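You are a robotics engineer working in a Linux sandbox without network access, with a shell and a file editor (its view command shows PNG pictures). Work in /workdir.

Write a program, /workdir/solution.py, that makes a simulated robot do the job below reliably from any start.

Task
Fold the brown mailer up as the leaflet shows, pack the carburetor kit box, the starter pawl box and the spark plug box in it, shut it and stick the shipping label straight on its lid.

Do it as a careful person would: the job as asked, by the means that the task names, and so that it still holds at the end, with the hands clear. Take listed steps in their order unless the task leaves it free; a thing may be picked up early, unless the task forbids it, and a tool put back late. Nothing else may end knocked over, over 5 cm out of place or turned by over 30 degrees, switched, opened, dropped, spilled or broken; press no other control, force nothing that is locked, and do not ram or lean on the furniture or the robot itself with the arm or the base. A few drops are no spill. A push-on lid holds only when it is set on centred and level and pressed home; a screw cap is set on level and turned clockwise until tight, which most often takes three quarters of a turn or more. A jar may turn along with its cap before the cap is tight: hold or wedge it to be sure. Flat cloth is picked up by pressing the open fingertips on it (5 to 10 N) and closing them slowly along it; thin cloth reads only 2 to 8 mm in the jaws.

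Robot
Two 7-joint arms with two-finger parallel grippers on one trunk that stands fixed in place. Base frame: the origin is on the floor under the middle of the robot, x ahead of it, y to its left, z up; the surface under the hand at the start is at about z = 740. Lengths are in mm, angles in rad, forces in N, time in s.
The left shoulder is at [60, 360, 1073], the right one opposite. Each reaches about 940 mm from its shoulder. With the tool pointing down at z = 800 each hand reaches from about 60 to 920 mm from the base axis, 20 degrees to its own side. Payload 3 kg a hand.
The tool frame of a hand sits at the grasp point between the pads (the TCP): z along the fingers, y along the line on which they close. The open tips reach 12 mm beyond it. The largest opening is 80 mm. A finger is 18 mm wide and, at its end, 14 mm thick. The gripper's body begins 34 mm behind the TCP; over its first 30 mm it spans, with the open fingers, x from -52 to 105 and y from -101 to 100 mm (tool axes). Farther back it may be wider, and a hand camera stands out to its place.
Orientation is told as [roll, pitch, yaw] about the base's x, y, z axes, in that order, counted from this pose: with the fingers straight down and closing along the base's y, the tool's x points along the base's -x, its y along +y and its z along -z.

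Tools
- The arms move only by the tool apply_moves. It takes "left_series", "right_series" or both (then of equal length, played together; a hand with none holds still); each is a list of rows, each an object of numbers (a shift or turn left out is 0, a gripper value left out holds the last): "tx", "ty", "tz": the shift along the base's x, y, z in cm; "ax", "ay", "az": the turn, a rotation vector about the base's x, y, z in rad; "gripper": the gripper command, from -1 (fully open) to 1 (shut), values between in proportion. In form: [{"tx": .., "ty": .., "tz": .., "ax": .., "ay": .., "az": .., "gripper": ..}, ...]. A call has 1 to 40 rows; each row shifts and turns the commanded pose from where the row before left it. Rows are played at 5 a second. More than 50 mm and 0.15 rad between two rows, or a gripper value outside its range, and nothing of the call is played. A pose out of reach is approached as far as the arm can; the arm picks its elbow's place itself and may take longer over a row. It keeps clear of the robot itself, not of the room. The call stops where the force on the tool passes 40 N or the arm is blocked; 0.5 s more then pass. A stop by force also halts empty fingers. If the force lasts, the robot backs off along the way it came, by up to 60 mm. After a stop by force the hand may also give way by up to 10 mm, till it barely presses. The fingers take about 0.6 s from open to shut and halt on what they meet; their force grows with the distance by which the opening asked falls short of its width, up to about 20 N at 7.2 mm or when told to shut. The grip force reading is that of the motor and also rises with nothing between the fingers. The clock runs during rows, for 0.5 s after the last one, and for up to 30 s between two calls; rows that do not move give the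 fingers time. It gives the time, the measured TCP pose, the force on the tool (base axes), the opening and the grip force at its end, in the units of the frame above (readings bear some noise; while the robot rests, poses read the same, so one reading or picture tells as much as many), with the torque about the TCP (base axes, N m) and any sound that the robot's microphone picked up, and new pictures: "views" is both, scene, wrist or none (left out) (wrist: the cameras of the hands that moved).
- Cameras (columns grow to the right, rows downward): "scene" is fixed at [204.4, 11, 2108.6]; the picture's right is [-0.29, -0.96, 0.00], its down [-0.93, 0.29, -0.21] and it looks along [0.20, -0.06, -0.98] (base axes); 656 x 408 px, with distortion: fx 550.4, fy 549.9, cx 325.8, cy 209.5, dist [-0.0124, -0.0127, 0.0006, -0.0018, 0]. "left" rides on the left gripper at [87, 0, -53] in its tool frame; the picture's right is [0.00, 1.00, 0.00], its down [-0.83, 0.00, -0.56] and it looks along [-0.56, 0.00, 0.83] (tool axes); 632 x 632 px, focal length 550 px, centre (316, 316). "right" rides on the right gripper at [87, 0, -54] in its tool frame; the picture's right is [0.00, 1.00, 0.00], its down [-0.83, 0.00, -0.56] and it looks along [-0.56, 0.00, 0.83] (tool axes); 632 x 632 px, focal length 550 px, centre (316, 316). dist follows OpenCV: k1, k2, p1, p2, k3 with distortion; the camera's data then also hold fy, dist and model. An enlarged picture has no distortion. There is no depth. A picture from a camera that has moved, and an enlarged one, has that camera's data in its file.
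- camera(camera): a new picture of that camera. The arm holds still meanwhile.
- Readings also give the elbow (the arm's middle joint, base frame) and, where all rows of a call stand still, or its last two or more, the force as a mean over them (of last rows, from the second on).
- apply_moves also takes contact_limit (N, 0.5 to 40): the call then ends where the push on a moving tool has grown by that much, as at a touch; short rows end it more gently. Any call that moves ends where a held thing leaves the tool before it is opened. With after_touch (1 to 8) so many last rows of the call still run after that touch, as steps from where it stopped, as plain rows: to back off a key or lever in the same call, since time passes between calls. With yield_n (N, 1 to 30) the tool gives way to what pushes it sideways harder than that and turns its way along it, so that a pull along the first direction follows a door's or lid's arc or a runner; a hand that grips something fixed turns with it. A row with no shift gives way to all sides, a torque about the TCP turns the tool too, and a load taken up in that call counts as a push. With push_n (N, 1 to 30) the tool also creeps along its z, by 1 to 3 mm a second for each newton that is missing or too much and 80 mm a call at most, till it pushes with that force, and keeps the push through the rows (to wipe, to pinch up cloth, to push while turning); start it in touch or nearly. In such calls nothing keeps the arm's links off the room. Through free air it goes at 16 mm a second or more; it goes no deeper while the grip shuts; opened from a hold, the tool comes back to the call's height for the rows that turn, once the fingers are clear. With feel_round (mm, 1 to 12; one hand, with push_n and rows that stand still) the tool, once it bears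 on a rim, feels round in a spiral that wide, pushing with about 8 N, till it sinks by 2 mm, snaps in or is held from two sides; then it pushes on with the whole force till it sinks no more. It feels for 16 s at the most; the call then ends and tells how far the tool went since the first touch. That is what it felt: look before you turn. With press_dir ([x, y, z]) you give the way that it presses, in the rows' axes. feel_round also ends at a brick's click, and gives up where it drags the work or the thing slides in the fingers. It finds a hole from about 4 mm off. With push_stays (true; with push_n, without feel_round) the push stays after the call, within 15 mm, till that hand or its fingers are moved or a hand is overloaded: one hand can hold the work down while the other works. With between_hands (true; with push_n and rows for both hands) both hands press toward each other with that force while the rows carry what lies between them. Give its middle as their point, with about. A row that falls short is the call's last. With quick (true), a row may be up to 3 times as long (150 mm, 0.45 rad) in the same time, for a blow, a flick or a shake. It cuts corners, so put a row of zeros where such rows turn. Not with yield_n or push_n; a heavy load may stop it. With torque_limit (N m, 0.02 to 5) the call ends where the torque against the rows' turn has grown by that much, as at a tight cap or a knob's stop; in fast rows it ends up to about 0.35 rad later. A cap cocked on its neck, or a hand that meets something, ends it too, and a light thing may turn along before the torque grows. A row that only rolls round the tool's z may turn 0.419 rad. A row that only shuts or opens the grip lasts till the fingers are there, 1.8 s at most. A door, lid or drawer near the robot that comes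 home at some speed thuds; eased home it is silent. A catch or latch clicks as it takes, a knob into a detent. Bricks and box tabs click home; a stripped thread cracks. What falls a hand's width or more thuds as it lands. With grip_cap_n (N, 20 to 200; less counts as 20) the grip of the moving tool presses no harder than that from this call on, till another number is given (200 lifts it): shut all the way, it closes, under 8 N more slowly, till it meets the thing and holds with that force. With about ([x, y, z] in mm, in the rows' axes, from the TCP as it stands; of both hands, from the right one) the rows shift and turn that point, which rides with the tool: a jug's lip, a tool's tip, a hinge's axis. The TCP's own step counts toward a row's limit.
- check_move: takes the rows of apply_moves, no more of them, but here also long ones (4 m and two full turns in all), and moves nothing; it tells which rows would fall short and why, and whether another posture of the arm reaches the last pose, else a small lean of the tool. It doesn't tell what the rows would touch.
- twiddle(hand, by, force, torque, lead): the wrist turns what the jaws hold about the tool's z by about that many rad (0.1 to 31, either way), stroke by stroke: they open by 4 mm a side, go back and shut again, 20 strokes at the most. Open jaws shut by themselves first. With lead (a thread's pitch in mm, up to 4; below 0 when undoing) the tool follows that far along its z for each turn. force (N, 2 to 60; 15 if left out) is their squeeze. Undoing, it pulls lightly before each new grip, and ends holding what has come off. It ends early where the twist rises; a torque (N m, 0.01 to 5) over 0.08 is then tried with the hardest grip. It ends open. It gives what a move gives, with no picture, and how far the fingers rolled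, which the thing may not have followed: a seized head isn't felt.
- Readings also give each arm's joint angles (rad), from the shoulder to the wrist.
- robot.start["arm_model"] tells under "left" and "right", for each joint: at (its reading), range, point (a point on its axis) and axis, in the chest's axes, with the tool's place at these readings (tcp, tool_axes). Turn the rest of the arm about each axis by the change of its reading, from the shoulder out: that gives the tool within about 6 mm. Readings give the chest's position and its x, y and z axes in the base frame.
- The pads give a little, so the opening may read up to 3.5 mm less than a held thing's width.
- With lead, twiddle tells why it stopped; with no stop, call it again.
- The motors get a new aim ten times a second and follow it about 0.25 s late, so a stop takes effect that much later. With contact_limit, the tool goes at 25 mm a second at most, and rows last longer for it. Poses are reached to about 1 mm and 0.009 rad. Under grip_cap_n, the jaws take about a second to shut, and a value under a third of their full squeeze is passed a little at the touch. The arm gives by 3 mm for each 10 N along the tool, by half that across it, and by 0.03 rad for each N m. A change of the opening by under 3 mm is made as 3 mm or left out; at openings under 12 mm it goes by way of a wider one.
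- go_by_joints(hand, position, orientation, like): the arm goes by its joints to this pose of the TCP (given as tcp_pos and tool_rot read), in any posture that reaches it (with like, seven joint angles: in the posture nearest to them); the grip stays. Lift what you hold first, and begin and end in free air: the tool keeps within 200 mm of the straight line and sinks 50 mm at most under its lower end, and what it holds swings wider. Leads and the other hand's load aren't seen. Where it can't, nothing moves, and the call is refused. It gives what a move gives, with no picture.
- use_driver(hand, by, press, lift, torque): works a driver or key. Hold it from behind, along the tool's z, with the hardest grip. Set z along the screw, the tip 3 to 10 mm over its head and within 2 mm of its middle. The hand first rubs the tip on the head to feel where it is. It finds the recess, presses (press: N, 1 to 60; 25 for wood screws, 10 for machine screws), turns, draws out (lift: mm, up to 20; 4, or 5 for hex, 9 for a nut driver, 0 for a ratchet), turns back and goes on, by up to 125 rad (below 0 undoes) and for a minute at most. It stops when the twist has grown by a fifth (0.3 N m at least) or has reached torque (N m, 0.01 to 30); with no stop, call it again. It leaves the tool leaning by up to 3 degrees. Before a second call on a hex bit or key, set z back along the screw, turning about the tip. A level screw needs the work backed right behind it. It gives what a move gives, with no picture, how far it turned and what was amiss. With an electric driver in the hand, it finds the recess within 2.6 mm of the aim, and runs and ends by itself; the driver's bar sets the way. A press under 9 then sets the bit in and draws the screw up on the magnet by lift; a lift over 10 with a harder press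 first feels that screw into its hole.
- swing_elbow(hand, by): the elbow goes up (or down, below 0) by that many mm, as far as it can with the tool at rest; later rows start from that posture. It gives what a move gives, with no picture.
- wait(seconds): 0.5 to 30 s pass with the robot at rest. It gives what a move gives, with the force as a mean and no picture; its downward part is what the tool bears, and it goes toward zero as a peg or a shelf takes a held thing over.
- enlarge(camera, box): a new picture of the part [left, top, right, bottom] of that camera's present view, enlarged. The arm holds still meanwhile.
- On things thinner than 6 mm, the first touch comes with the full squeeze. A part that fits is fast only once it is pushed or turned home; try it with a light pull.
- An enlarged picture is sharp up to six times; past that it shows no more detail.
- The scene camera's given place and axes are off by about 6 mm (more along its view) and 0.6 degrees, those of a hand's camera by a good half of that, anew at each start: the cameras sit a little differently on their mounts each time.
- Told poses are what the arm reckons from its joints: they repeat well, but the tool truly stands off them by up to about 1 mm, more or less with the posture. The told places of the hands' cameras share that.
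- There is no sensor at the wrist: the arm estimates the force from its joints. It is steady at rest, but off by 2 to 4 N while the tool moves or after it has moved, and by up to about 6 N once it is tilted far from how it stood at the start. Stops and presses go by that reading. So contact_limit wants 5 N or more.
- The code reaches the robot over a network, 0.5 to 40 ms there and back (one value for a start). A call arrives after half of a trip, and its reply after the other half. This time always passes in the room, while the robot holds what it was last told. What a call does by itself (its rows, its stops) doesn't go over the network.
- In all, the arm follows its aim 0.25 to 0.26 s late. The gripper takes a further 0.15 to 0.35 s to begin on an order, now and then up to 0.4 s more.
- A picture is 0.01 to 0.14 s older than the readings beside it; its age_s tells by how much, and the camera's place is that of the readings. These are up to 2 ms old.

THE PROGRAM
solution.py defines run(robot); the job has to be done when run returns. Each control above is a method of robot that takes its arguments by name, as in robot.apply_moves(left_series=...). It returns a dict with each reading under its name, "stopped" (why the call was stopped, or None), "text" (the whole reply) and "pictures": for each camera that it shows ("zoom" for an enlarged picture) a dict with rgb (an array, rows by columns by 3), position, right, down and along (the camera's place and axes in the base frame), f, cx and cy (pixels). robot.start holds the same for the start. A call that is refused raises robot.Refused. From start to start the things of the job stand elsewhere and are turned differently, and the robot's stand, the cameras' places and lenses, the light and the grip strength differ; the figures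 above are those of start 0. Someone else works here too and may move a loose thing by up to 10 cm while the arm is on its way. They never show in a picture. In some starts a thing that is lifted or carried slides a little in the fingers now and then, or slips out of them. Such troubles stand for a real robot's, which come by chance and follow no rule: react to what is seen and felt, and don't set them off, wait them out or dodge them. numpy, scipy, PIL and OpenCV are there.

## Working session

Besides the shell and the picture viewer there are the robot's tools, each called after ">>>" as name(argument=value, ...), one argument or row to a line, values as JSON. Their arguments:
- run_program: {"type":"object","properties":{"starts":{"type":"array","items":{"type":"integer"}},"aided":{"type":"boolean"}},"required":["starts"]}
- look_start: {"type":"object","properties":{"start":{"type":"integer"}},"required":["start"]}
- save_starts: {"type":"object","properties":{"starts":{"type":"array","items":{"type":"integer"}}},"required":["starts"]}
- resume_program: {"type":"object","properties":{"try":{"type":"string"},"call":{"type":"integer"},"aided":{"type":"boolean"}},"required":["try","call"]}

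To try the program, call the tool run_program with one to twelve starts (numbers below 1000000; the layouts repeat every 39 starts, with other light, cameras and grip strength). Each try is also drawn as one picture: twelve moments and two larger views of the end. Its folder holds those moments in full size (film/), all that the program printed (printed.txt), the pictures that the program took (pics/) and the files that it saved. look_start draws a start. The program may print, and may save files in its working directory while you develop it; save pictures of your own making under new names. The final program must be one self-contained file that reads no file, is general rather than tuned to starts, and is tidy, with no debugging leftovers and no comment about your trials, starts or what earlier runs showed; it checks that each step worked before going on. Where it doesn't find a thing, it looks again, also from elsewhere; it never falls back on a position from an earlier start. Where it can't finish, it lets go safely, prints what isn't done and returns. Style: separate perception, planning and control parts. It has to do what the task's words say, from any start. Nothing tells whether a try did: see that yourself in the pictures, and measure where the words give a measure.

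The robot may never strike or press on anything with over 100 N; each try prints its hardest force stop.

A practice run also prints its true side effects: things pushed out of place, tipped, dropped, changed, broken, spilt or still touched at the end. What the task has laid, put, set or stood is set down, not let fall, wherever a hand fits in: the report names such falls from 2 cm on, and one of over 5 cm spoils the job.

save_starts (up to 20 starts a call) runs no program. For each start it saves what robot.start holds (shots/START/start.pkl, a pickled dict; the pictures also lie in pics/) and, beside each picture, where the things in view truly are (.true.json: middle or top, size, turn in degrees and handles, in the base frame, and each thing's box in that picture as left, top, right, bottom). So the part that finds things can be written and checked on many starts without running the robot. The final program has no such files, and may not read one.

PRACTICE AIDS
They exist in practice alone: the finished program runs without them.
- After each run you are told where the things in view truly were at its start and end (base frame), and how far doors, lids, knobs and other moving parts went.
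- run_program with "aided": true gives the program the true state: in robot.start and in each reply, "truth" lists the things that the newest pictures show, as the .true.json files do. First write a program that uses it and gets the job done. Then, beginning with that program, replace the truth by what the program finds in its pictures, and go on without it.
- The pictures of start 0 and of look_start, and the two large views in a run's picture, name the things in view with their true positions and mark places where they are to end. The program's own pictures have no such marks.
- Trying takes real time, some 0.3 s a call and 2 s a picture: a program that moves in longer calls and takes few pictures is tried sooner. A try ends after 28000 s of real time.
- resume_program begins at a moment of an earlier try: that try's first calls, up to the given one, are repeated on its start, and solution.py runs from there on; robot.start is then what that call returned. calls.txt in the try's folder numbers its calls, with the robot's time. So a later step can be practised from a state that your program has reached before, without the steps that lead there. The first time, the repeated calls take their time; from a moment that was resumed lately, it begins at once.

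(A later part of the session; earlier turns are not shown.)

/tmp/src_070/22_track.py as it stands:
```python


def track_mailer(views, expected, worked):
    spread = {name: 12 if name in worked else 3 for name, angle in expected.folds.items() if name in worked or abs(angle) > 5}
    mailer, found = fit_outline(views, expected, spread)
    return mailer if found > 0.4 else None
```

```bash
cd /workdir; sed -n '/--- 10/,/--- 11/p' runs/083_start150/log.txt | cut -c1-260; sed -n '/--- 14/,/--- 15/p' runs/083_start130/log.txt | cut -c1-260; cat src/22_track.py
```

```text
#242 413s --- 10 roll the right side in
#250 422s true 408.3 2.0 -90.5 front=88 back=88 lid=-25 Rfe=88 Rbe=87 Lfe=90 Lbe=90 Louter=90 Ltop=87 Linner=93 | miss [0.9 0.4 0.1] {}
#255 427s true 409.3 2.5 -90.0 front=88 back=88 lid=-27 Rfe=88 Rbe=87 Lfe=90 Lbe=90 Louter=90 Ltop=87 Linner=93 | miss [2.5 1.3 0. ] {}
#261 445s ['lock_side:2191'] STOP stopped in row 10 (right hand): the held thing left the tool; the commanded pose is now the measured one
#263 448s ['lock_side:2193'] heard: click, click
#271 463s ['lock_side:2202'] STOP stopped in row 3 (right hand): the force on the tool passed its limit at 40 N (the readings are from after the stop); the commanded pose is now the me
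#271 463s FAILED stopped in row 3 (right hand): the force on the tool passed its limit at 40 N (the readings are from after the stop); the commanded pose is now the measured one
#304 523s true 406.0 2.7 -89.5 front=88 back=89 lid=-26 Rfe=88 Rbe=90 Router=90 Rtop=88 Rinner=91 Lfe=91 Lbe=90 Louter=90 Ltop=87 Linner=93 | miss [ 1.9  0.4 -0.2] {'Rtop': -11, 'Rinner': -14}
#304 523s --- 10 roll the right side in
#312 534s true 406.3 2.5 -89.5 front=90 back=90 lid=-26 Rfe=88 Rbe=87 Router=89 Rtop=88 Rinner=77 Lfe=90 Lbe=90 Louter=90 Ltop=87 Linner=93 | miss [ 1.   0.3 -0.2] {'Rtop': -11}
#317 539s true 408.3 3.3 -88.9 front=90 back=90 lid=-25 Rfe=90 Rbe=87 Router=90 Rtop=88 Rinner=91 Lfe=90 Lbe=89 Louter=90 Ltop=87 Linner=93 | miss [ 2.4  0.9 -0. ] {'back': 3, 'Rtop': -11, 'Rinner': -14}
#341 588s true 405.0 3.7 -88.9 front=89 back=85 lid=-25 Rfe=88 Rbe=90 Router=90 Rtop=90 Rinner=90 Lfe=90 Lbe=90 Louter=90 Ltop=87 Linner=93 | miss [ 1.8  0.6 -0.2] {'Rtop': -17, 'Rinner': -17}
#341 588s FAILED the inner wall has not locked
#353 598s true 405.0 3.7 -88.9 front=92 back=90 lid=-27 Rfe=88 Rbe=90 Router=90 Rtop=90 Rinner=90 Lfe=91 Lbe=90 Louter=90 Ltop=87 Linner=92 | miss [ 1.8  0.5 -0.3] {'Rtop': -23, 'Rinner': -25}
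#353 598s --- 10 roll the right side in
#361 608s true 405.3 3.5 -88.9 front=89 back=90 lid=-25 Rfe=88 Rbe=87 Router=89 Rtop=90 Rinner=65 Lfe=90 Lbe=90 Louter=90 Ltop=87 Linner=93 | miss [ 1.1  0.5 -0.3] {'Rtop': -24}
#366 614s true 407.7 4.7 -88.3 front=89 back=90 lid=-25 Rfe=90 Rbe=87 Router=90 Rtop=90 Rinner=90 Lfe=90 Lbe=89 Louter=90 Ltop=87 Linner=93 | miss [ 2.4  0.9 -0.2] {'Rtop': -23, 'Rinner': -25}
#390 663s true 404.0 4.0 -88.2 front=89 back=85 lid=-25 Rfe=88 Rbe=87 Router=90 Rtop=90 Rinner=89 Lfe=90 Lbe=90 Louter=90 Ltop=86 Linner=93 | miss [ 2.   0.5 -0.3] {}
#390 663s --- 11 pack the carburetor kit box
#384 632s --- 14 fold the left lid wing in
#393 642s true 465.6 10.5 -90.0 front=92 back=89 lid=-23 Rfe=84 Rbe=90 Router=90 Rtop=89 Rinner=91 Lfe=90 Lbe=90 Louter=90 Ltop=89 Linner=90 | miss [ 0.9  0.  -0.2] {'Rtop': 7, 'Lfe': -4}
#412 678s true 467.0 10.7 -90.0 front=92 back=91 lid=-23 Rfe=90 Rbe=90 Router=90 Rtop=89 Rinner=91 Lfe=90 Lbe=90 Louter=90 Ltop=89 Linner=90 Lwg=86 | miss [ 1.4  0.  -0.2] {'Rfe': -5, 'Rtop': 6, 'Lfe': -4, 'Ltop': -4, 'Lwg': -11}
#412 678s FAILED the left lid wing stays at 76 degrees
#424 687s true 467.0 10.7 -90.0 front=91 back=91 lid=-25 Rfe=90 Rbe=88 Router=90 Rtop=89 Rinner=91 Lfe=90 Lbe=90 Louter=90 Ltop=89 Linner=90 Lwg=86 | miss [ 1.4  0.  -0.2] {'Rfe': -5, 'Rtop': 6, 'Lfe': -4, 'Ltop': -4, 'Lwg': -8}
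#424 687s --- 14 fold the left lid wing in
#431 694s true 467.1 10.5 -90.0 front=91 back=90 lid=-23 Rfe=84 Rbe=88 Router=91 Rtop=89 Rinner=91 Lfe=90 Lbe=90 Louter=90 Ltop=89 Linner=90 Lwg=86 | miss [ 1.2 -0.1 -0.2] {'Rtop': 7, 'Lfe': -4, 'Linner': 4, 'Lwg': -7}
#449 727s true 470.0 10.7 -90.5 front=91 back=91 lid=-24 Rfe=90 Rbe=88 Router=90 Rtop=89 Rinner=91 Lfe=90 Lbe=90 Louter=90 Ltop=89 Linner=90 Lwg=89 | miss [0.5 0.3 0.1] {'Rfe': -5, 'Rtop': 6, 'Lfe': -4, 'Ltop': -4}
#449 727s --- 15 fold the right lid wing in
def panel_sides():
    """Every panel as eight half planes: their outward normals and their offsets."""
    corners = np.array([np.resize(panel.outline, (9, 2)) for panel in PANELS.values()])
    normals = np.diff(corners, axis=1)[..., ::-1] * (1, -1)
    normals *= np.sign((normals * (corners[:, :8] - corners.mean(1, keepdims=True))).sum(2, keepdims=True))
    normals /= np.linalg.norm(normals, axis=2, keepdims=True)
    return normals, (normals * corners[:, :8]).sum(2)


SIDE_NORMALS, SIDE_OFFSETS = panel_sides()


def panel_gaps(points):
    """For each panel, how far points in its plane lie outside it; negative inside."""
    return (points[..., :2] @ SIDE_NORMALS.transpose(0, 2, 1) - SIDE_OFFSETS[:, None]).max(2)


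def outline_samples():
    """Points along the outline of every panel: the panel's index, the point, and the outward normal."""
    samples = []
    for index, panel in enumerate(PANELS.values()):
        for start, end, normal in zip(panel.outline, np.roll(panel.outline, -1, 0), SIDE_NORMALS[index]):
            count = int(np.linalg.norm(end - start) / 8)
            samples += [(index, (*start + (end - start) * (k + 0.5) / count, 0), (*normal, 0)) for k in range(count)]
    return [np.array(column) for column in zip(*samples)]


EDGE_PANEL, EDGE_POINT, EDGE_OUTWARD = outline_samples()


class Edges:
    """The outline samples of a mailer in the base frame."""

    def __init__(self, mailer):
        self.turns, self.shifts = map(np.array, zip(*mailer.placements().values()))
        turns = self.turns[EDGE_PANEL]
        self.points = (turns @ EDGE_POINT[..., None])[..., 0] + self.shifts[EDGE_PANEL]
        self.outward, self.normals = (turns @ EDGE_OUTWARD[..., None])[..., 0], turns[..., 2]

    def _in_panels(self, points):
        return (points - self.shifts[:, None]) @ self.turns

    def seen_from(self, eye):
        """Which samples are neither hidden by a panel nor on a crease that is still flat."""
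        eye, points, beyond = map(self._in_panels, (eye[None], self.points, self.points + 2.5 * self.outward))
        behind = points[..., 2] * np.sign(eye[..., 2]) < -2
        crossing = eye + (points - eye) * eye[..., 2:] / (eye[..., 2:] - points[..., 2:] + 1e-9)
        flat = (abs(beyond[..., 2]) < 1.1) & (panel_gaps(beyond) < 0)
        return ~np.any(behind & (panel_gaps(crossing) < 2) | flat, 0)


def draw_mailer(view, polygons, shrink):
    mask = np.zeros(view.clear[::shrink, ::shrink].shape, np.float32)
    for polygon in polygons:
        if view.depth(polygon).min() > 10:
            cv2.fillConvexPoly(mask, np.round(view.project(polygon) * 16 / shrink).astype(np.int32), 1, shift=4)
    return mask


class Matches(NamedTuple):
    """Outline samples, where a view shows their edges, and how clearly."""

    index: np.ndarray
    face: np.ndarray
    pixel: np.ndarray
    across: np.ndarray
    strength: np.ndarray

    def misses(self, view, edges):
        points = edges.points[self.index] + edges.normals[self.index] * self.face[:, None]
        return ((view.project(points) - self.pixel) * self.across).sum(1)


def match_edges(view, mailer, reach):
    """Look for the mailer's edges within `reach` mm of where they are expected."""
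    edges = Edges(mailer)
    pixels = view.project(edges.points)
    scale = view.focal[0] / np.maximum(view.depth(edges.points), 1)[:, None]
    along = view.project(edges.points + np.cross(edges.outward, edges.normals)) - pixels
    across = along[:, ::-1] * (1, -1) / (np.linalg.norm(along, axis=1, keepdims=True) + 1e-9) * scale
    sides = view.sample(draw_mailer(view, mailer.polygons().values(), 2),
                        (pixels[:, None] + across[:, None] * [[-4], [4]]) / 2)
    outward = sides[:, 0] - sides[:, 1]
    outer = abs(outward) > 0.9
    across *= np.where(outward < 0, -1, 1)[:, None]
    face = CARD / 2 * np.sign(np.where(outer, ((view.project(edges.points + edges.normals) - pixels) * across).sum(1),
                                       ((view.position - edges.points) * edges.normals).sum(1)))
    pixels = view.project(edges.points + edges.normals * face[:, None])

    offsets = np.arange(-reach - 2, reach + 2.1, 0.5)
    lines = pixels[:, None] + across[:, None] * offsets[:, None]
    in_sight = (edges.seen_from(view.position) & (view.sample(view.clear, lines).min(1) > 0.9)
                & (scale[:, 0] > 0.6) & (scale[:, 0] < 12) & (np.linalg.norm(along, axis=1) > 0.3 * scale[:, 0]))
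    tone, card = (np.mean([view.sample(image, lines + along[:, None] * shift) for shift in (-3, -1, 1, 3)], 0)
                  for image in (view.tone, view.card))
    step = np.linalg.norm(cv2.filter2D(tone, -1, vec(1, 1, 1, 0, -1, -1, -1)[None] / 3), axis=2)
    drop = cv2.filter2D(card, -1, vec(1, 1, 1, 1, 0, -1, -1, -1, -1)[None] / 4)
    strength = np.sqrt(step / 0.22) + 3 * outer[:, None] * drop
    best = 4 + np.argmax((strength * (1 - 0.4 * (offsets / reach) ** 2))[:, 4:-4], 1)
    before, peak, after = (strength[np.arange(len(best)), best + shift] for shift in (-1, 0, 1))
    offset = offsets[best] + np.clip(0.25 * (after - before) / np.maximum(2 * peak - before - after, 1e-3), -0.5, 0.5)
    index = np.flatnonzero(in_sight)
    return Matches(index, face[index], (pixels + across * offset[:, None])[index], (across / scale ** 2)[index],
                   (np.clip(2 * peak - 1, 0, 1) * np.where(outer, 1, 0.8))[index])


CAMERA_SPREAD = {"scene": vec(6, 6, 9, 0.6, 0.6, 0.6),
                 "left": vec(3.5, 3.5, 3.5, 0.4, 0.4, 0.4),
                 "right": vec(3.5, 3.5, 3.5, 0.4, 0.4, 0.4)}


class Fit(NamedTuple):
    """A fitted mailer, and for each edge point that should be in sight, its panel and whether it was found."""

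    mailer: Mailer
    panels: np.ndarray
    found: np.ndarray

    @property
    def share(self):
        return self.found.sum() / max(len(self.found), 30)

    @property
    def support(self):
        return np.sum(self.found - 0.45)

    def explains(self, creases):
        return np.sum(self.found[np.isin(self.panels, [1 + CREASES.index(name) for name in creases])] - 0.85) > -2


def fit_outline(views, mailer, spread, camera_errors=None, reaches=(9, 5, 3)):
    """Move the mailer, and the creases named in `spread`, till its edges lie on the pictures.

    With `camera_errors` given, the errors of those cameras are fitted too, in place.
    """
    creases, cameras = list(spread), list(camera_errors or ())
    sigma = np.concatenate([(8, 8, 4), list(spread.values()), *(CAMERA_SPREAD[name] for name in cameras)])
    prior = np.concatenate([mailer[:3], [mailer.folds[name] for name in creases], np.zeros(6 * len(cameras))])

    def unpack(values):
        for name, error in zip(cameras, values[3 + len(creases):].reshape(-1, 6)):
            camera_errors[name] = error
        for view in views:
            if view.camera in cameras:
                view.correct(camera_errors[view.camera])
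        return Mailer(*values[:3], mailer.folds).folded(dict(zip(creases, values[3:])))

    def misses(values):
        edges = Edges(unpack(values))
        return np.concatenate([found.misses(view, edges) for view, found in zip(views, matches)])

    values = prior.copy()
    for reach in reaches:
        matches = [match_edges(view, unpack(values), reach) for view in views]
        strength, miss = np.concatenate([found.strength for found in matches]), misses(values)
        jacobian = np.array([(misses(values + step) - miss) / 0.01 for step in np.diag(sigma * 0.01)]).T
        change = np.zeros(len(values))
        for tolerance in reach * vec(1, 0.5, 0.4, 0.4):
            weight = 0.05 * strength / (1 + ((miss + jacobian @ change) / tolerance) ** 2) ** 2
            change = np.linalg.solve((jacobian.T * weight) @ jacobian + np.eye(len(values)),
                                     (prior - values) / sigma - (jacobian.T * weight) @ miss)
        values = values + change * sigma
    return Fit(unpack(values), EDGE_PANEL[np.concatenate([found.index for found in matches])],
               (abs(misses(values)) < 2) & (strength > 0.25))


class Silhouettes:
    """Rates a mailer by the lit card that it covers in some views, less the grey that it covers, in square cm."""

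    SHRINK = 4

    def __init__(self, views, middle):
        self.views, self.maps = views, []
        for view in views:
            warmth, brightness = (view.tone[..., 0] - view.tone[..., 2]) / CARD_WARMTH, view.tone[..., 1]
            evidence = ((abs(warmth - 1.03) < 0.3) & (brightness > -0.75)).astype(np.float32) - (abs(warmth) < 0.5)
            cell = self.SHRINK * max(view.depth(middle), 200) / view.focal[0] / 10
            self.maps.append(cv2.blur(evidence * view.clear, (self.SHRINK,) * 2)[::self.SHRINK, ::self.SHRINK] * cell ** 2)

    def score(self, mailer):
        polygons = mailer.polygons().values()
        return sum(np.vdot(draw_mailer(view, polygons, self.SHRINK), evidence)
                   for view, evidence in zip(self.views, self.maps))

    def best_place(self, mailer):
        """The mailer, moved step by step to where it fits best."""
        best = self.score(mailer)
        for step in (40, 20, 10, 5, 2.5):
            for _ in range(8):
                middle = mailer.corners.mean(0)
                moves = [Mailer(*(middle + shift + rotation(Z, turn) @ (mailer.frame.origin - middle))[:2],
                                mailer.yaw + turn, mailer.folds)
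                         for way in (step, -step) for shift, turn in ((way * X, 0), (way * Y, 0), (0, way / 2.5))]
                scores = [self.score(move) for move in moves]
                if max(scores) <= best:
                    break
                best, mailer = max(scores), moves[np.argmax(scores)]
        return mailer

    def other_folds(self, fit, options):
        """The options that fit best, where the edges or the silhouette speak against the present folds."""
        gains = vec(*(self.score(fit.mailer.folded(folds)) for folds in options)) - self.score(fit.mailer)
        least = 4 if fit.explains(options[0]) else -6
        return [options[index] for index in np.argsort(-gains)[:9] if gains[index] > least]


STRIP = ("outer wall", "wall top", "inner wall")
FOLD_OPTIONS = [[{"back wall": wall, "lid": lid} for wall in range(0, 91, 10) for lid in range(-40, 91, 10)],
                *[[{f"{hand} {part}": angle for part, angle in zip(STRIP, (outer, curl, curl))}
                   for outer in range(0, 91, 10) for curl in range(0, 91, 15)] for hand in HANDS],
                *[[{crease: angle} for angle in range(-30 * crease.endswith("wing"), 106, 15)] for crease in CREASES
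                  if crease.endswith(("front wall", "ear", "wing", "flap"))]]


def track_mailer(views, expected, doubtful):
    """The mailer as the views show it, or None; the `doubtful` creases may be far from their expected angles."""
    def fitted(guess, *reaches):
        spread = {crease: 12 if crease in doubtful else 3 for crease, angle in guess.folds.items() if abs(angle) > 5}
        return fit_outline(views, guess, spread, reaches=(*reaches, 9, 5, 3))

    silhouettes = Silhouettes(views, expected.frame.origin)
    fit = fitted(expected)
    for _ in range(2):
        if fit.share < 0.6:
            guesses = (fit.mailer, silhouettes.best_place(expected._replace(folds=fit.mailer.folds)))
            fit = max(fit, *(fitted(guess, 18) for guess in guesses), key=lambda other: other.support)
        placed = fit.share >= 0.6
        for options in FOLD_OPTIONS:
            if not options[0].keys().isdisjoint(doubtful):
                others = [fitted(fit.mailer.folded(folds)) for folds in silhouettes.other_folds(fit, options)]
                fit = max([fit, *others], key=lambda other: other.support + silhouettes.score(other.mailer) / 4
                          + 6 * (other is fit))
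        if placed:
            break
    return fit.mailer if fit.share > 0.45 else None
```

```bash
cd /workdir; ls; wc -l src/*; cat mk.sh; cat src/50_job.py
```

```text
__pycache__
dev
mk.sh
pics
runs
shots
solution.py
src
start0
tools
v
   402 src/10_geometry.py
   149 src/20_perception.py
   235 src/22_track.py
    98 src/25_things.py
    45 src/28_eyes.py
   583 src/30_planning.py
   187 src/40_control.py
   750 src/50_job.py
    84 src/90_dev.py
  2533 total
#!/bin/bash
# mk.sh "TRUTH=2;UNTIL=99;ATTEMPTS=1" [run:step ...]   |   mk.sh final
cd /workdir
if [ "$1" = final ]; then cat src/[1-5]*.py > solution.py; else
cat src/[1-5]*.py src/90_dev.py > solution.py; echo "TRUTH=1;UNTIL=99;$1" >> solution.py; shift
python3 - "$@" >> solution.py <<'P'
import sys,pickle,zlib,base64,glob
S=[]
for a in sys.argv[1:]:
    r,i,*k=a.split(':');st=[s for s in pickle.load(open(f'runs/{r}/states.pkl','rb')) if s['step']==int(i)][int(k[0]) if k else 0];S.append(st);print(r,'call',st['n'],st['clock'],file=sys.stderr)
print(f"STATES=pickle.loads(zlib.decompress(base64.b64decode({base64.b64encode(zlib.compress(pickle.dumps(S)))!r})))")
P
fi
python3 -m py_compile solution.py && echo ok


# ======================================================================================
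# The job
# ======================================================================================

ENDS = {-1: "front", 1: "back"}
LID_CREASES = ("back wall", "lid", "tuck flap")
ATTEMPTS = 6


class Step(NamedTuple):
    name: str
    action: object
    creases: tuple = ()


class Workplace:
    """What is known of the things on the table, and the motions that several steps share."""

    def __init__(self, robot):
        self.arms = Arms(robot)
        self.eyes = Eyes(self.arms)
        self.mailer = self.edge = self.end = self.label = self.places = None
        self.boxes = {}
        self.views = []                  # the newest pictures of the mailer
        self.load = None                 # the hand that holds a box, and that box's name
        self.nip = None                  # how the right hand holds the label
        self.laid_with = None            # how it held the label that it has laid
        self.label_print = None

    def frame(self, hand):
        return self.mailer.frame.of(hand)

    def fold(self, crease):
        return self.mailer.folds[crease]

    @property
    def feeder(self):
        return self.label.outline(FEEDER)

    @property
    def free_hands(self):
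        return [hand for hand in HANDS if hand not in (self.nip and "right", self.load and self.load[0])]

    # ---- looking

    def look(self, worked=None):
        """Find the mailer anew; `worked` gives the expected angles of creases that have moved."""
        expected = self.mailer.folded(worked or {})
        self.views = self.eyes.around(expected)
        mailer = track_mailer(self.views, expected, worked or {})
        if mailer is None:
            raise Failed("the mailer is not where it was expected")
        self.mailer = mailer

    def look_again(self, creases):
        """Find the mailer after a mishap, from more and more places."""
        self.views = [self.eyes.take("scene"), *self.eyes.around(self.mailer)]
        for hand, target in itertools.product(self.free_hands, (self.mailer[:2], (self.edge + 250, 0))):
            mailer = track_mailer(self.views, self.mailer, creases)
            if mailer:
                self.mailer = mailer
                return
            self.views += self.view_from(hand, target, 90, 330)
            self.arms.travel(hand, rest_pose(hand))
        raise Failed("the mailer is nowhere to be seen")

    def confirm(self):
        """Make sure, just before touching it, that the mailer has not been moved."""
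        seen = track_mailer(self.eyes.around(self.mailer), self.mailer, {})
        if seen and np.any(abs(wrap(vec(*seen[:3]) - self.mailer[:3])) > (6, 6, 3.5)):
            self.mailer = seen
            raise Failed("the mailer has been moved")

    def check(self, crease, least):
        if self.fold(crease) < least:
            raise Failed(f"the {crease} stays at {self.fold(crease):.0f} degrees")

    def view_from(self, hand, target, turn, height=260):
        self.arms.travel(hand, viewing_pose(hand, target, turn, height))
        return [self.eyes.take(hand), self.eyes.take("scene")]

    def search(self, finder, views, hand):
        """What `finder` finds in the views, or else in new ones from all over this hand's side."""
        found = finder(views)
        for x, y in itertools.product((480, 700), (430, 230)):
            if found is None:
                views = views + self.view_from(hand, (x, -SIDE[hand] * y), 90, 300)
                found = finder(views)
        if found is None:
            raise Failed("it is nowhere to be seen")
        return found

    # ---- getting about, and holding the mailer

    def stand_by(self, *hands):
        for hand in hands:
            pose = standby_pose(hand, self.mailer, self.arms.aim[hand].width)
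            if np.linalg.norm(pose.p - self.arms.aim[hand].p) > 15:
                self.arms.travel(hand, pose)

    def go_round(self, hand, pose, ready_for=None):
        """Travel to a pose, round the lid once that may stand up."""
        path = round_the_lid(hand, self.mailer, self.arms.aim[hand], pose)
        self.arms.travel(hand, *path if self.fold("front wall") > 20 else [pose], ready_for=ready_for)

    def press(self, hand, pose, force, confirmed=False):
        """Hold the card down; `pose` has the fingertips at the table's height."""
        self.arms.travel(hand, pose + 125 * Z)
        if not confirmed:
            self.confirm()
        self.arms.go(hand, *[pose + height * Z for height in (90, 60, 40, 29, 22)])
        self.arms.hold_down(hand, force)

    def pinch(self, hand, across=0):
        """Take the front wall; returns the frame in which the hand holds it."""
        frame = self.frame(hand).moved(-across)
        self.arms.travel(hand, wall_pinch(frame, 40, height=120), swivel=40)
        self.confirm()
        self.arms.go(hand, wall_pinch(frame, 40, height=70), wall_pinch(frame, 36), step=15)
        self.arms.go(hand, *[wall_pinch(frame, width) for width in (18, 18, 8, 8, 8, 0, 0, 0, 0)])
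        if not 1.5 < self.arms.width(hand) < 4.5:
            raise Failed("the fingers missed the front wall")
        self.arms.forget_trail()
        return frame

    def unpinch(self, hand, frame):
        self.arms.go(hand, *[wall_pinch(frame, 30)] * 4, wall_pinch(frame, 30, height=130), step=25)
        self.arms.forget_trail()

    def is_at(self, place):
        return np.linalg.norm(vec(*place) - self.mailer[:2]) < 12 and abs(wrap(self.mailer.yaw + 90)) < 4

    def shift(self, hand, frame, place):
        """Slide the pinched mailer along the table; returns the frame in which the hand now holds it."""
        if self.is_at(place):
            return frame
        goal = Mailer(*place, -90, self.mailer.folds)
        frame = goal.frame.of(hand).moved(*self.frame(hand).local(frame.origin)[:2])
        self.arms.go(hand, wall_pinch(frame, 0), step=8, turn=2, carrying=True)
        self.arms.forget_trail()
        self.mailer = goal
        return frame

    def bring_to(self, place, tolerance=30):
        """Slide the mailer, by its front wall, back to a place that it has strayed far from."""
        if np.linalg.norm(vec(*place) - self.mailer[:2]) > tolerance or abs(wrap(self.mailer.yaw + 90)) > 8:
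            self.stand_by(*HANDS)
            held = self.pinch("right", FAR_PINCH if min(place[1], self.mailer.y) < 90 else 0)
            self.unpinch("right", self.shift("right", held, place))
            self.stand_by("right")
            self.look()

    def set_down(self, hand, box, pose_at):
        """Lower the held box till it touches, and let go; `pose_at` takes a height and an opening."""
        self.arms.go(hand, pose_at(0, box.size[1] - 8), step=5, contact_limit=8, carrying=True)
        above = self.arms.aim[hand].p[2] - pose_at(0, 0).p[2]
        if above > box.size[2] + 12:
            raise Failed("the box is held up on its way down")
        self.load = None
        self.arms.release(hand, box.size[1] + 12)
        self.arms.go(hand, pose_at(125, box.size[1] + 12), step=25)

    def set_on_table(self, hand, name, box):
        self.go_round(hand, box_grasp(hand, box, 60, -8), ready_for=box_grasp(hand, box, 0, -8))
        self.set_down(hand, box, lambda above, width: box_grasp(hand, box, above, width - box.size[1]))
        self.boxes[name] = box

    # ---- mishaps

    def put_back(self):
        """Set a box that is still in the hand down where it was taken."""
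        if self.load:
            hand, name = self.load
            if abs(self.arms.width(hand) - self.boxes[name].size[1]) < 5.5:
                self.arms.lift(hand, max(TABLE + 125 - self.arms.aim[hand].p[2], 15))
                self.set_on_table(hand, name, self.boxes[name])
            self.load = None

    def relieve(self, hand):
        self.arms.resume_from_measured(hand)
        if self.arms.force(hand)[2] > 9:
            self.arms.go(hand, self.arms.aim[hand] + 12 * Z)

    def let_go(self, hand):
        self.arms.release(hand, min(self.arms.width(hand) + 24, 80))
        if self.arms.aim[hand].p[2] < TABLE + 130:
            self.arms.go(hand, self.arms.aim[hand].drawn_back(70), step=15)

    def withdraw(self, hand):
        if self.arms.width(hand) < 15:
            raise Failed(f"the {hand} hand does not open")
        self.arms.lift(hand, max(TABLE + 190 - self.arms.aim[hand].p[2], 15))
        if self.mailer:
            self.go_round(hand, standby_pose(hand, self.mailer, self.arms.aim[hand].width))
        else:
            self.arms.unfold(hand, rest_pose(hand))

    def back_off(self, blocked):
        """Get the hands clear of the work, as far as each part of that can be done; what they carry stays held."""
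        def attempt(action, *arguments):
            try:
                action(*arguments)
            except Failed as failure:
                print(f"Backing off: {failure}")

        attempt(self.arms.retrace if blocked and not self.load else self.put_back)
        outer_first = sorted(self.free_hands, key=lambda hand: self.arms.aim[hand].p[1] * SIDE[hand])
        for hand in outer_first:
            attempt(self.relieve, hand)
            attempt(self.let_go, hand)
        for hand in outer_first:
            attempt(self.withdraw, hand)


class Job(Workplace):
    """The steps of the job. Each checks its result, and can be begun again after `back_off`."""

    def steps(self):
        do = functools.partial
        return [Step("find the things", self.survey),
                Step("slide the blank to the table's edge", self.place_blank),
                Step("fold the front wall up", self.fold_front_wall, ("front wall",)),
                Step("raise the lid", self.raise_lid, LID_CREASES),
                Step("fold the back wall up", self.fold_back_wall, LID_CREASES),
                *[Step(f"fold the {hand} {ENDS[end]} ear in", do(self.fold_ear, hand, end),
                       (f"{hand} {ENDS[end]} ear",)) for hand in ("right", "left") for end in (1, -1)],
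                *[Step(f"roll the {hand} side in", do(self.roll_side, hand),
                       ("back wall", *(f"{hand} {part}" for part in STRIP))) for hand in HANDS],
                *[Step(f"pack the {name}", do(self.pack, name)) for name in BOX_SIZES],
                *[Step(f"fold the {hand} lid wing in", do(self.fold_wing, hand), ("lid", f"{hand} lid wing"))
                  for hand in HANDS],
                Step("fold the tuck flap", self.fold_flap, LID_CREASES[1:]),
                Step("shut the lid", self.shut_lid, (*LID_CREASES[1:], "left lid wing", "right lid wing")),
                Step("stick the label on the lid", self.stick_label)]

    # ---- finding the things, and sliding the blank

    def survey(self):
        for hand in HANDS:
            self.arms.unfold(hand, rest_pose(hand))
        views = [self.eyes.take(camera) for camera in ("scene", *HANDS)]
        blank = self.search(find_blank, views, "left")
        views += [self.eyes.close_up(blank.corners), *self.view_from("left", (650, 370), 0, 300)]
        for hand in HANDS:
            for turn in (0, 180):
                views += self.view_from(hand, place_of(blank)[:2], turn)
            self.arms.travel(hand, rest_pose(hand))
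        blank = self.eyes.calibrate(views, blank)
        if blank is None:
            raise Failed("the pictures of the blank do not agree")
        self.edge, self.end = find_table_edge(views), find_table_end(views)
        self.arms.kinematics["left"].wall = self.end
        self.label = self.search(find_label, views, "right")
        for name in BOX_SIZES:
            self.boxes[name] = self.search(lambda views: find_box(views, name, self.edge), views, "left")
        self.mailer = blank

    def place_blank(self):
        self.places = plan_work_places(self.edge, self.feeder, self.mailer.y)
        for _ in range(12):
            path = plan_slide(place_of(self.mailer), self.places, self.edge, self.end, self.feeder,
                              self.boxes.values())
            hindering = np.flatnonzero(boxes_in_the_way(path, self.places, self.boxes.values()))
            if len(hindering):
                self.park_box(list(self.boxes)[hindering[0]], path)
            elif np.all(abs(path[-1] - path[0]) < (6, 15, 3)):
                return
            else:
                self.stroke(path)
        raise Failed("the blank does not follow the hands")

    def stroke(self, path):
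        """Slide the blank under both hands, along as much of the path as they can follow."""
        count, grasp = plan_stroke(path, self.edge, self.feeder)
        if count < 2:
            raise Failed("the hands find no place on the blank")
        hovering = pressing_poses(path[0], grasp, 150)
        pressing = [pressing_poses(place, grasp, 0.5) for place in path[:count]]
        for hand in sorted(HANDS, key=lambda hand: -np.linalg.norm(hovering[hand].p - self.arms.aim[OTHER[hand]].p)):
            self.arms.travel(hand, hovering[hand])
        self.look()
        if np.linalg.norm(wrap(place_of(self.mailer) - path[0])) > 8:
            return
        self.arms.move({hand: [pressing[0][hand] + height * Z for height in (110, 70, 40, 22, 12, 6, 3, 0, 0)]
                        for hand in HANDS})
        with contextlib.suppress(Blocked):                # where the card catches, the stroke ends early
            self.arms.move({hand: [poses[hand] for poses in (*pressing[1:], pressing[-1])] for hand in HANDS}, step=7)
        gaps = [sum(np.linalg.norm(poses[hand].p - self.arms.aim[hand].p) for hand in HANDS) for poses in pressing]
        self.arms.move({hand: [self.arms.aim[hand] + height * Z for height in (12, 160)] for hand in HANDS})
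        self.arms.forget_trail()
        self.mailer = blank_at(path[np.argmin(gaps)])
        self.look()

    # ---- the small boxes

    def other_boxes(self, name):
        return [box for other, box in self.boxes.items() if other != name]
< truncated lines 336-504 >
... other = self.frame(hand), OTHER[hand]
        self.arms.move({other: [wall_pinch(held, 0, roll) for roll in (4, 8, 12, 12, 12, 12)],
                        hand: [under_strip(frame, *place) for place in
                               ((250, 110), (250, 100), (250, 90), (250, 80), (242, 65), (224, 65))]},
                       step=10, turn=4, carrying=True)
        self.arms.move({other: [wall_pinch(held, 0, roll) for roll in (8, 4, 0)],
                        hand: [under_strip(frame, u, 65) for u in (223, 220, 216)]}, turn=2, carrying=True)
        self.arms.go(hand, *[on_side(frame, *key) for key in SIDE_RAISING], step=8)

    def square_back_wall(self, hand):
        """Press on a back ear's top edge, which draws the back wall upright; returns the way to let it go."""
        frame, wall = self.frame(hand), self.fold("back wall")
        self.arms.travel(hand, on_ear_top(frame, wall, 70) + frame.way(0, -25), on_ear_top(frame, wall, 35))
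        self.arms.go(hand, on_ear_top(frame, wall, 8), step=9)
        self.arms.bear(hand, 14, push_stays=True)
        offset = self.arms.aim[hand].p - on_ear_top(frame, wall).p
        self.arms.bear(hand, 14, *[on_ear_top(frame, angle) + offset for angle in (*np.linspace(wall, 90, 8)[1:], 90)],
                       push_stays=True)
        return [on_ear_top(frame, angle, above) + offset for angle, above in ((85, 3), (80, 8), (80, 90))]

    def lock_side(self, hand):
        """Squeeze the doubled wall, and press it down with the palm till its tabs snap in."""
        frame = self.frame(hand)
        for height in (33, 29, 37):
            self.arms.go(hand, *[squeezing(frame, height, width) for width in (31, 31, 26, 22, 18, 14, 14, 14, 14)],
                         step=7, turn=5)
            self.arms.go(hand, frame.pose(98, 0, 28.5, width=14), *[round_side(frame, 28.5, 0)] * 5, turn=5)
            if 7 < self.arms.width(hand) < 11.5:
                break
            self.arms.grip(hand, 24)
        else:
            raise Failed("the inner wall does not come down")
        clicks = self.arms.clicks
        for play in (12, 13.5, 13.5):
            self.arms.go(hand, *[round_side(frame, height, 7) for height in (25, 22, 20, 19, 19, 19, 17.5, 17.5)])
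            self.arms.go(hand, *[round_side(frame, 17.5, play)] * 5)
            if self.arms.clicks > clicks:
                break
            self.arms.go(hand, *[round_side(frame, 28.5, play)] * 2, *[round_side(frame, 28.5, 0)] * 5, step=6)
        self.arms.go(hand, *[self.arms.aim[hand].grip(80)] * 4, frame.pose(110, 0, 40, width=80),
                     frame.pose(110, 0, 130, width=80), frame.pose(170, -10, 150, width=80), step=25)

    def is_locked(self, hand):
        outer, top, inner = (self.fold(f"{hand} {part}") for part in STRIP)
        return outer > 82 and top + inner > 160

    def roll_side(self, hand):
        other, (outer, top, inner) = OTHER[hand], [f"{hand} {part}" for part in STRIP]
        if self.is_locked(hand):
            return
        first, clicks = not self.is_locked(other), self.arms.clicks
        self.bring_to(self.places.sides)
        self.arms.travel(hand, under_strip(self.frame(hand), 255, 135))
        held = self.pinch(other)
        self.look()
        self.raise_side(hand, held)
        if first:
            self.arms.go(hand, *[on_side(self.frame(hand), *key) for key in SIDE_CREASING], step=10)
            self.unpinch(other, held)
            letting_go = self.square_back_wall(other)
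            self.look({"back wall": 91, outer: 39, top: 2, inner: 2})
        self.arms.go(hand, *[on_side(self.frame(hand), *key) for key in (SIDE_RAISING[-1], *SIDE_OVER_EARS)],
                     step=7, turn=5)
        if first:
            self.arms.go(other, *letting_go, step=20)
        self.arms.go(hand, *[on_side(self.frame(hand), *key) for key in SIDE_DOWN], step=5, turn=5)
        self.lock_side(hand)
        if not first:
            self.unpinch(other, held)
        self.stand_by(hand, other)
        self.look({"back wall": 85, outer: 90, top: 90, inner: 90})
        if self.arms.clicks > clicks and self.fold(outer) > 82:
            self.mailer = self.mailer.folded({top: 87, inner: 92})
        if not self.is_locked(hand):
            raise Failed("the inner wall has not locked")

    # ---- the lid

    def pinch_flap(self, hand, outward):
        frame = self.frame(hand)
        pinch = functools.partial(flap_pinch, frame, outward, Lid.of(self.mailer), self.fold("tuck flap"))
        self.arms.travel(hand, pinch(100, 50) + frame.way(90, -30), pinch(85, 50), swivel=40)
        self.confirm()
        self.arms.go(hand, pinch(30, 50), step=15)
        self.arms.go(hand, *[pinch(30, width) for width in (20, 20, 0, 0, 0, 0, 0)])
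        if not 1.5 < self.arms.width(hand) < 4.5:
            raise Failed("the fingers missed the tuck flap")

    def release_flap(self, hand):
        opened = self.arms.aim[hand].grip(40)
        self.arms.go(hand, *[opened] * 4, opened.drawn_back(60), step=20)
        self.arms.go(hand, opened.drawn_back(70) + self.frame(hand).way(130, -20))

    def fold_wing(self, hand):
        self.stand_by(*HANDS)
        self.bring_to(self.places.packing)
        wing, frame, lid = f"{hand} lid wing", self.frame(hand), Lid.of(self.mailer)
        first = self.fold(wing) - 18
        self.pinch_flap(OTHER[hand], 15)
        self.arms.travel(hand, on_wing(frame, lid, first, 90) + frame.way(40, -20), on_wing(frame, lid, first, 60),
                         swivel=62)
        self.arms.go(hand, on_wing(frame, lid, first), step=15)
        self.arms.go(hand, *[on_wing(frame, lid, angle) for angle in range(0, 151, 15) if angle > first], step=9)
        self.arms.wait(5)
        self.arms.go(hand, *[on_wing(frame, lid, angle) for angle in (130, 110, 90, 75)],
                     on_wing(frame, lid, 75, 70), step=14)
        self.arms.go(hand, self.arms.aim[hand] + frame.way(110, -60))
        self.stand_by(hand)
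        self.release_flap(OTHER[hand])
        self.stand_by(OTHER[hand])
        self.look({wing: 88, "lid": self.fold("lid")})
        self.check(wing, 80)

    def hold_rim(self, hand):
        frame = self.frame(hand)
        self.arms.travel(hand, rim_holder(frame, 120) + frame.way(20, -10), swivel=40)
        self.confirm()
        self.arms.go(hand, rim_holder(frame, 80), step=9)
        self.arms.hold_down(hand, 22, 8)

    def fold_flap(self):
        hand, holder = lid_hands(self.mailer)
        frame, lid, first = self.frame(hand), Lid.of(self.mailer), self.fold("tuck flap")
        self.hold_rim(holder)
        self.pinch_flap(hand, -10)
        pinch = functools.partial(flap_pinch, frame, -10, radius=30, width=0)
        self.arms.go(hand, *[pinch(lid.at(np.interp(flap - first, (0, 50), (lid.slope, 47))), flap)
                             for flap in range(10, 111, 10) if flap > first])
        self.arms.wait(4)
        self.arms.go(hand, *[pinch(lid.at(slope), flap) for slope, flap in ((49, 100), (52, 85), (56, 68))])
        opened = self.arms.aim[hand].grip(36)
        self.arms.go(hand, *[opened] * 4, opened.drawn_back(55), step=20)
        self.look({"lid": 56 - lid.wall, "tuck flap": 65})
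        self.check("tuck flap", 45)

    def tuck_in(self, hand):
        """Swing the lid down with its flap held folded, till the flap is behind the front wall."""
        frame, lid = self.frame(hand), Lid(90, Lid.of(self.mailer).slope)
        flap = np.clip(self.fold("tuck flap"), 52, 70)
        self.arms.travel(hand, peg(frame, lid.at(max(lid.slope, 85)), flap, 25, 60), peg(frame, lid, flap, 25, 45),
                         peg(frame, lid, flap, 25, 20), swivel=40)
        slopes = np.linspace(lid.slope, np.clip(135, lid.slope, lid.slope + 18), 4)
        self.arms.go(hand, *[peg(frame, lid.at(slope), angle, loose) for slope, angle, loose in
                             zip(slopes, (flap, 85, 100, 114), (25, 16, 8, 2))], step=8)
        self.arms.go(hand, *[peg(frame, lid.at(slope), 116) for slope in (100, 110, 120, 130, 140, 150, 155, 160)
                             if slope > slopes[-1]], step=9)
        pegged = self.arms.aim[hand]
        _, v, z = frame.local(pegged.p + pegged.axes @ vec(0, -SIDE[hand] * pegged.width / 2, TIP))
        self.arms.go(hand, on_lid(frame, v - 1, z - 1, 18, pegged.width), on_lid(frame, v - 3, z - 3, 14),
                     on_lid(frame, -28, 80, 10), step=4, turn=5)

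    def shut_lid(self):
        hand, holder = lid_hands(self.mailer)
        if self.arms.force(holder)[2] < 9:
            self.hold_rim(holder)
        frame = self.frame(hand)
        if Lid.of(self.mailer).slope < 156:
            self.tuck_in(hand)
        else:
            self.arms.travel(hand, on_lid(frame, -32, 150))
        self.arms.go(hand, on_lid(frame, -32, 72), step=4)
        self.arms.go(hand, on_lid(frame, -32, 65), step=2)
        self.arms.go(hand, on_lid(frame, -32, 140), step=20)
        self.arms.lift(holder, 80)
        self.stand_by(*HANDS)
        self.look({"back wall": 90, "lid": 90, "tuck flap": 90})
        if Lid.of(self.mailer).slope < 170:
            raise Failed("the lid stays open")

    # ---- the label

    def take_label(self):
        """Nip the label by the end that overhangs the feeder."""
        self.arms.travel("right", viewing_pose("right", self.label.origin[:2], 90, 230))
        view, expected = self.eyes.take("right"), self.label
        frame = self.label = self.search(find_label, [view, self.eyes.take("scene")], "right")
        if np.linalg.norm(frame.origin - expected.origin) > 25:
            raise Failed("the label feeder has been moved")
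        self.label_print = print_map(view, frame.origin, frame.axes)
        nip = plan_nip(self.arms.kinematics["right"], frame)
        v, z = -50 + 14 * sin(nip.lean), -14 * cos(nip.lean) - 3
        width = (4 - z) / sin(nip.lean)
        self.arms.travel("right", nip.pose(frame, -45, 110, width), ready_for=nip.pose(frame, -40, -13))
        offset = find_print(self.eyes.take("right"), self.label_print, frame.origin, frame.axes)
        if offset is None or abs(offset).max() > 5:
            raise Failed("the label feeder has been moved")
        self.arms.go("right", nip.pose(frame, v - 22, z + 30, width), nip.pose(frame, v - 22, z, width), step=20)
        self.arms.go("right", nip.pose(frame, v, z, width), step=6)
        self.arms.go("right", nip.pose(frame, v, z + 9, width), nip.pose(frame, v, z + 14, width / 2),
                     *[nip.pose(frame, v + 2, z + 18)] * 4, step=5)
        self.arms.go("right", *[nip.pose(frame, *place) for place in ((-30, 30), (-15, 70), (-5, 130))], step=12)
        if find_print(self.eyes.take("right"), self.label_print, frame.origin, frame.axes) is not None:
            raise Failed("the label stays on the feeder")
        self.nip = nip

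    def show_label(self):
        """Hold the label over the lid, and see how it sits in the fingers."""
        place = label_place(self.mailer)
        self.stand_by("left")
        shown = self.nip.pose(place, *LABEL_SHOWN)
        self.arms.travel("right", uncramped("right", self.arms.aim["right"].toward(shown, 0.35)), shown,
                         ready_for=self.nip.pose(place, *LABEL_LAID))
        self.look()
        self.arms.travel("left", dabbing(place, 112, 170, 15), ready_for=dabbing(place, LABEL_PINNED, 0))
        middle, axes = self.nip.label_at(place, *LABEL_SHOWN)
        offset = find_print(self.eyes.take("left"), self.label_print, middle, axes, LABEL_SAG)
        self.nip = None if offset is None else self.nip.slid(*offset)
        if self.nip is None:
            raise Failed("the label is not in the fingers")
        self.confirm()

    def lay_label(self):
        """Lay the far end first. The glue holds on to the lower finger, so the left hand pins the label down."""
        if self.nip is None:
            self.take_label()
        self.show_label()
        place, nipped = label_place(self.mailer), self.nip.pose
        self.arms.go("right", nipped(place, -7, 90), step=15)
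        self.nip, self.laid_with = None, self.nip
        self.arms.go("right", *[nipped(place, *spot) for spot in ((-7, 75), (-17, 50), LABEL_LAID)], step=8)
        self.arms.go("left", dabbing(place, 80, 62), *[dabbing(place, LABEL_PINNED, height) for height in (14, 2)],
                     step=20)
        self.arms.hold_down("left", 14, 8)
        self.arms.go("right", *[nipped(place, *spot, 16) for spot in (*[LABEL_LAID] * 4, (-67, 16), (-97, 40))], step=7)
        self.arms.lift("right", 110)
        self.arms.grip("right", 0)       # a label that has come away with the finger is nipped again
        self.stand_by("right")

    def press_label(self):
        """Dab the label down from the end that sticks already."""
        place = label_place(self.mailer)
        if self.arms.aim["left"].p[2] > place.origin[2] + 40:
            self.arms.travel("left", dabbing(place, LABEL_PINNED, 85))
        for v in (22, 7, -8, -21, -32, -42):
            self.arms.go("left", self.arms.aim["left"] + 12 * Z, dabbing(place, v, 1), step=15)
            self.arms.bear("left", 8)
        self.arms.lift("left", 100)
        self.stand_by("left")

    def label_offset(self):
        """How far the label on the lid is from its place (across, along, turn); None if it is not there."""
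        self.look()
        place = label_place(self.mailer)
        offsets = (find_print(view, self.label_print, place.origin, place.axes, reach=40) for view in self.views)
        return next((offset for offset in offsets if offset is not None), None)

    def stick_label(self):
        if self.laid_with is None:
            self.lay_label()
        self.press_label()
        offset = self.label_offset()
        if offset is None:
            self.nip, self.laid_with = self.laid_with, None
            raise Failed("the label is not on the lid")
        if np.any(abs(offset) > (28, 11, 6)):
            raise Failed("the label is askew or off the lid's edge")


def carry_out(job, steps):
    """Do the steps in turn, each with a few attempts; returns those that are not done."""
    for index, step in enumerate(steps):
        for attempt in range(ATTEMPTS):
            try:
                if attempt and job.mailer:
                    job.put_back()
                    job.look_again(step.creases)
                job.arms.forget_trail()
                step.action()
                break
            except Failed as failure:
                print(f"Trying to {step.name}: {failure}")
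                if attempt == ATTEMPTS - 1:
                    job.nip = None
                job.back_off(isinstance(failure, Blocked))
        else:
            return steps[index:]
    return []


def run(robot):
    job = Job(robot)
    undone = carry_out(job, job.steps())
    print("Not done: " + "; ".join(step.name for step in undone) if undone else "The job is done.")
```

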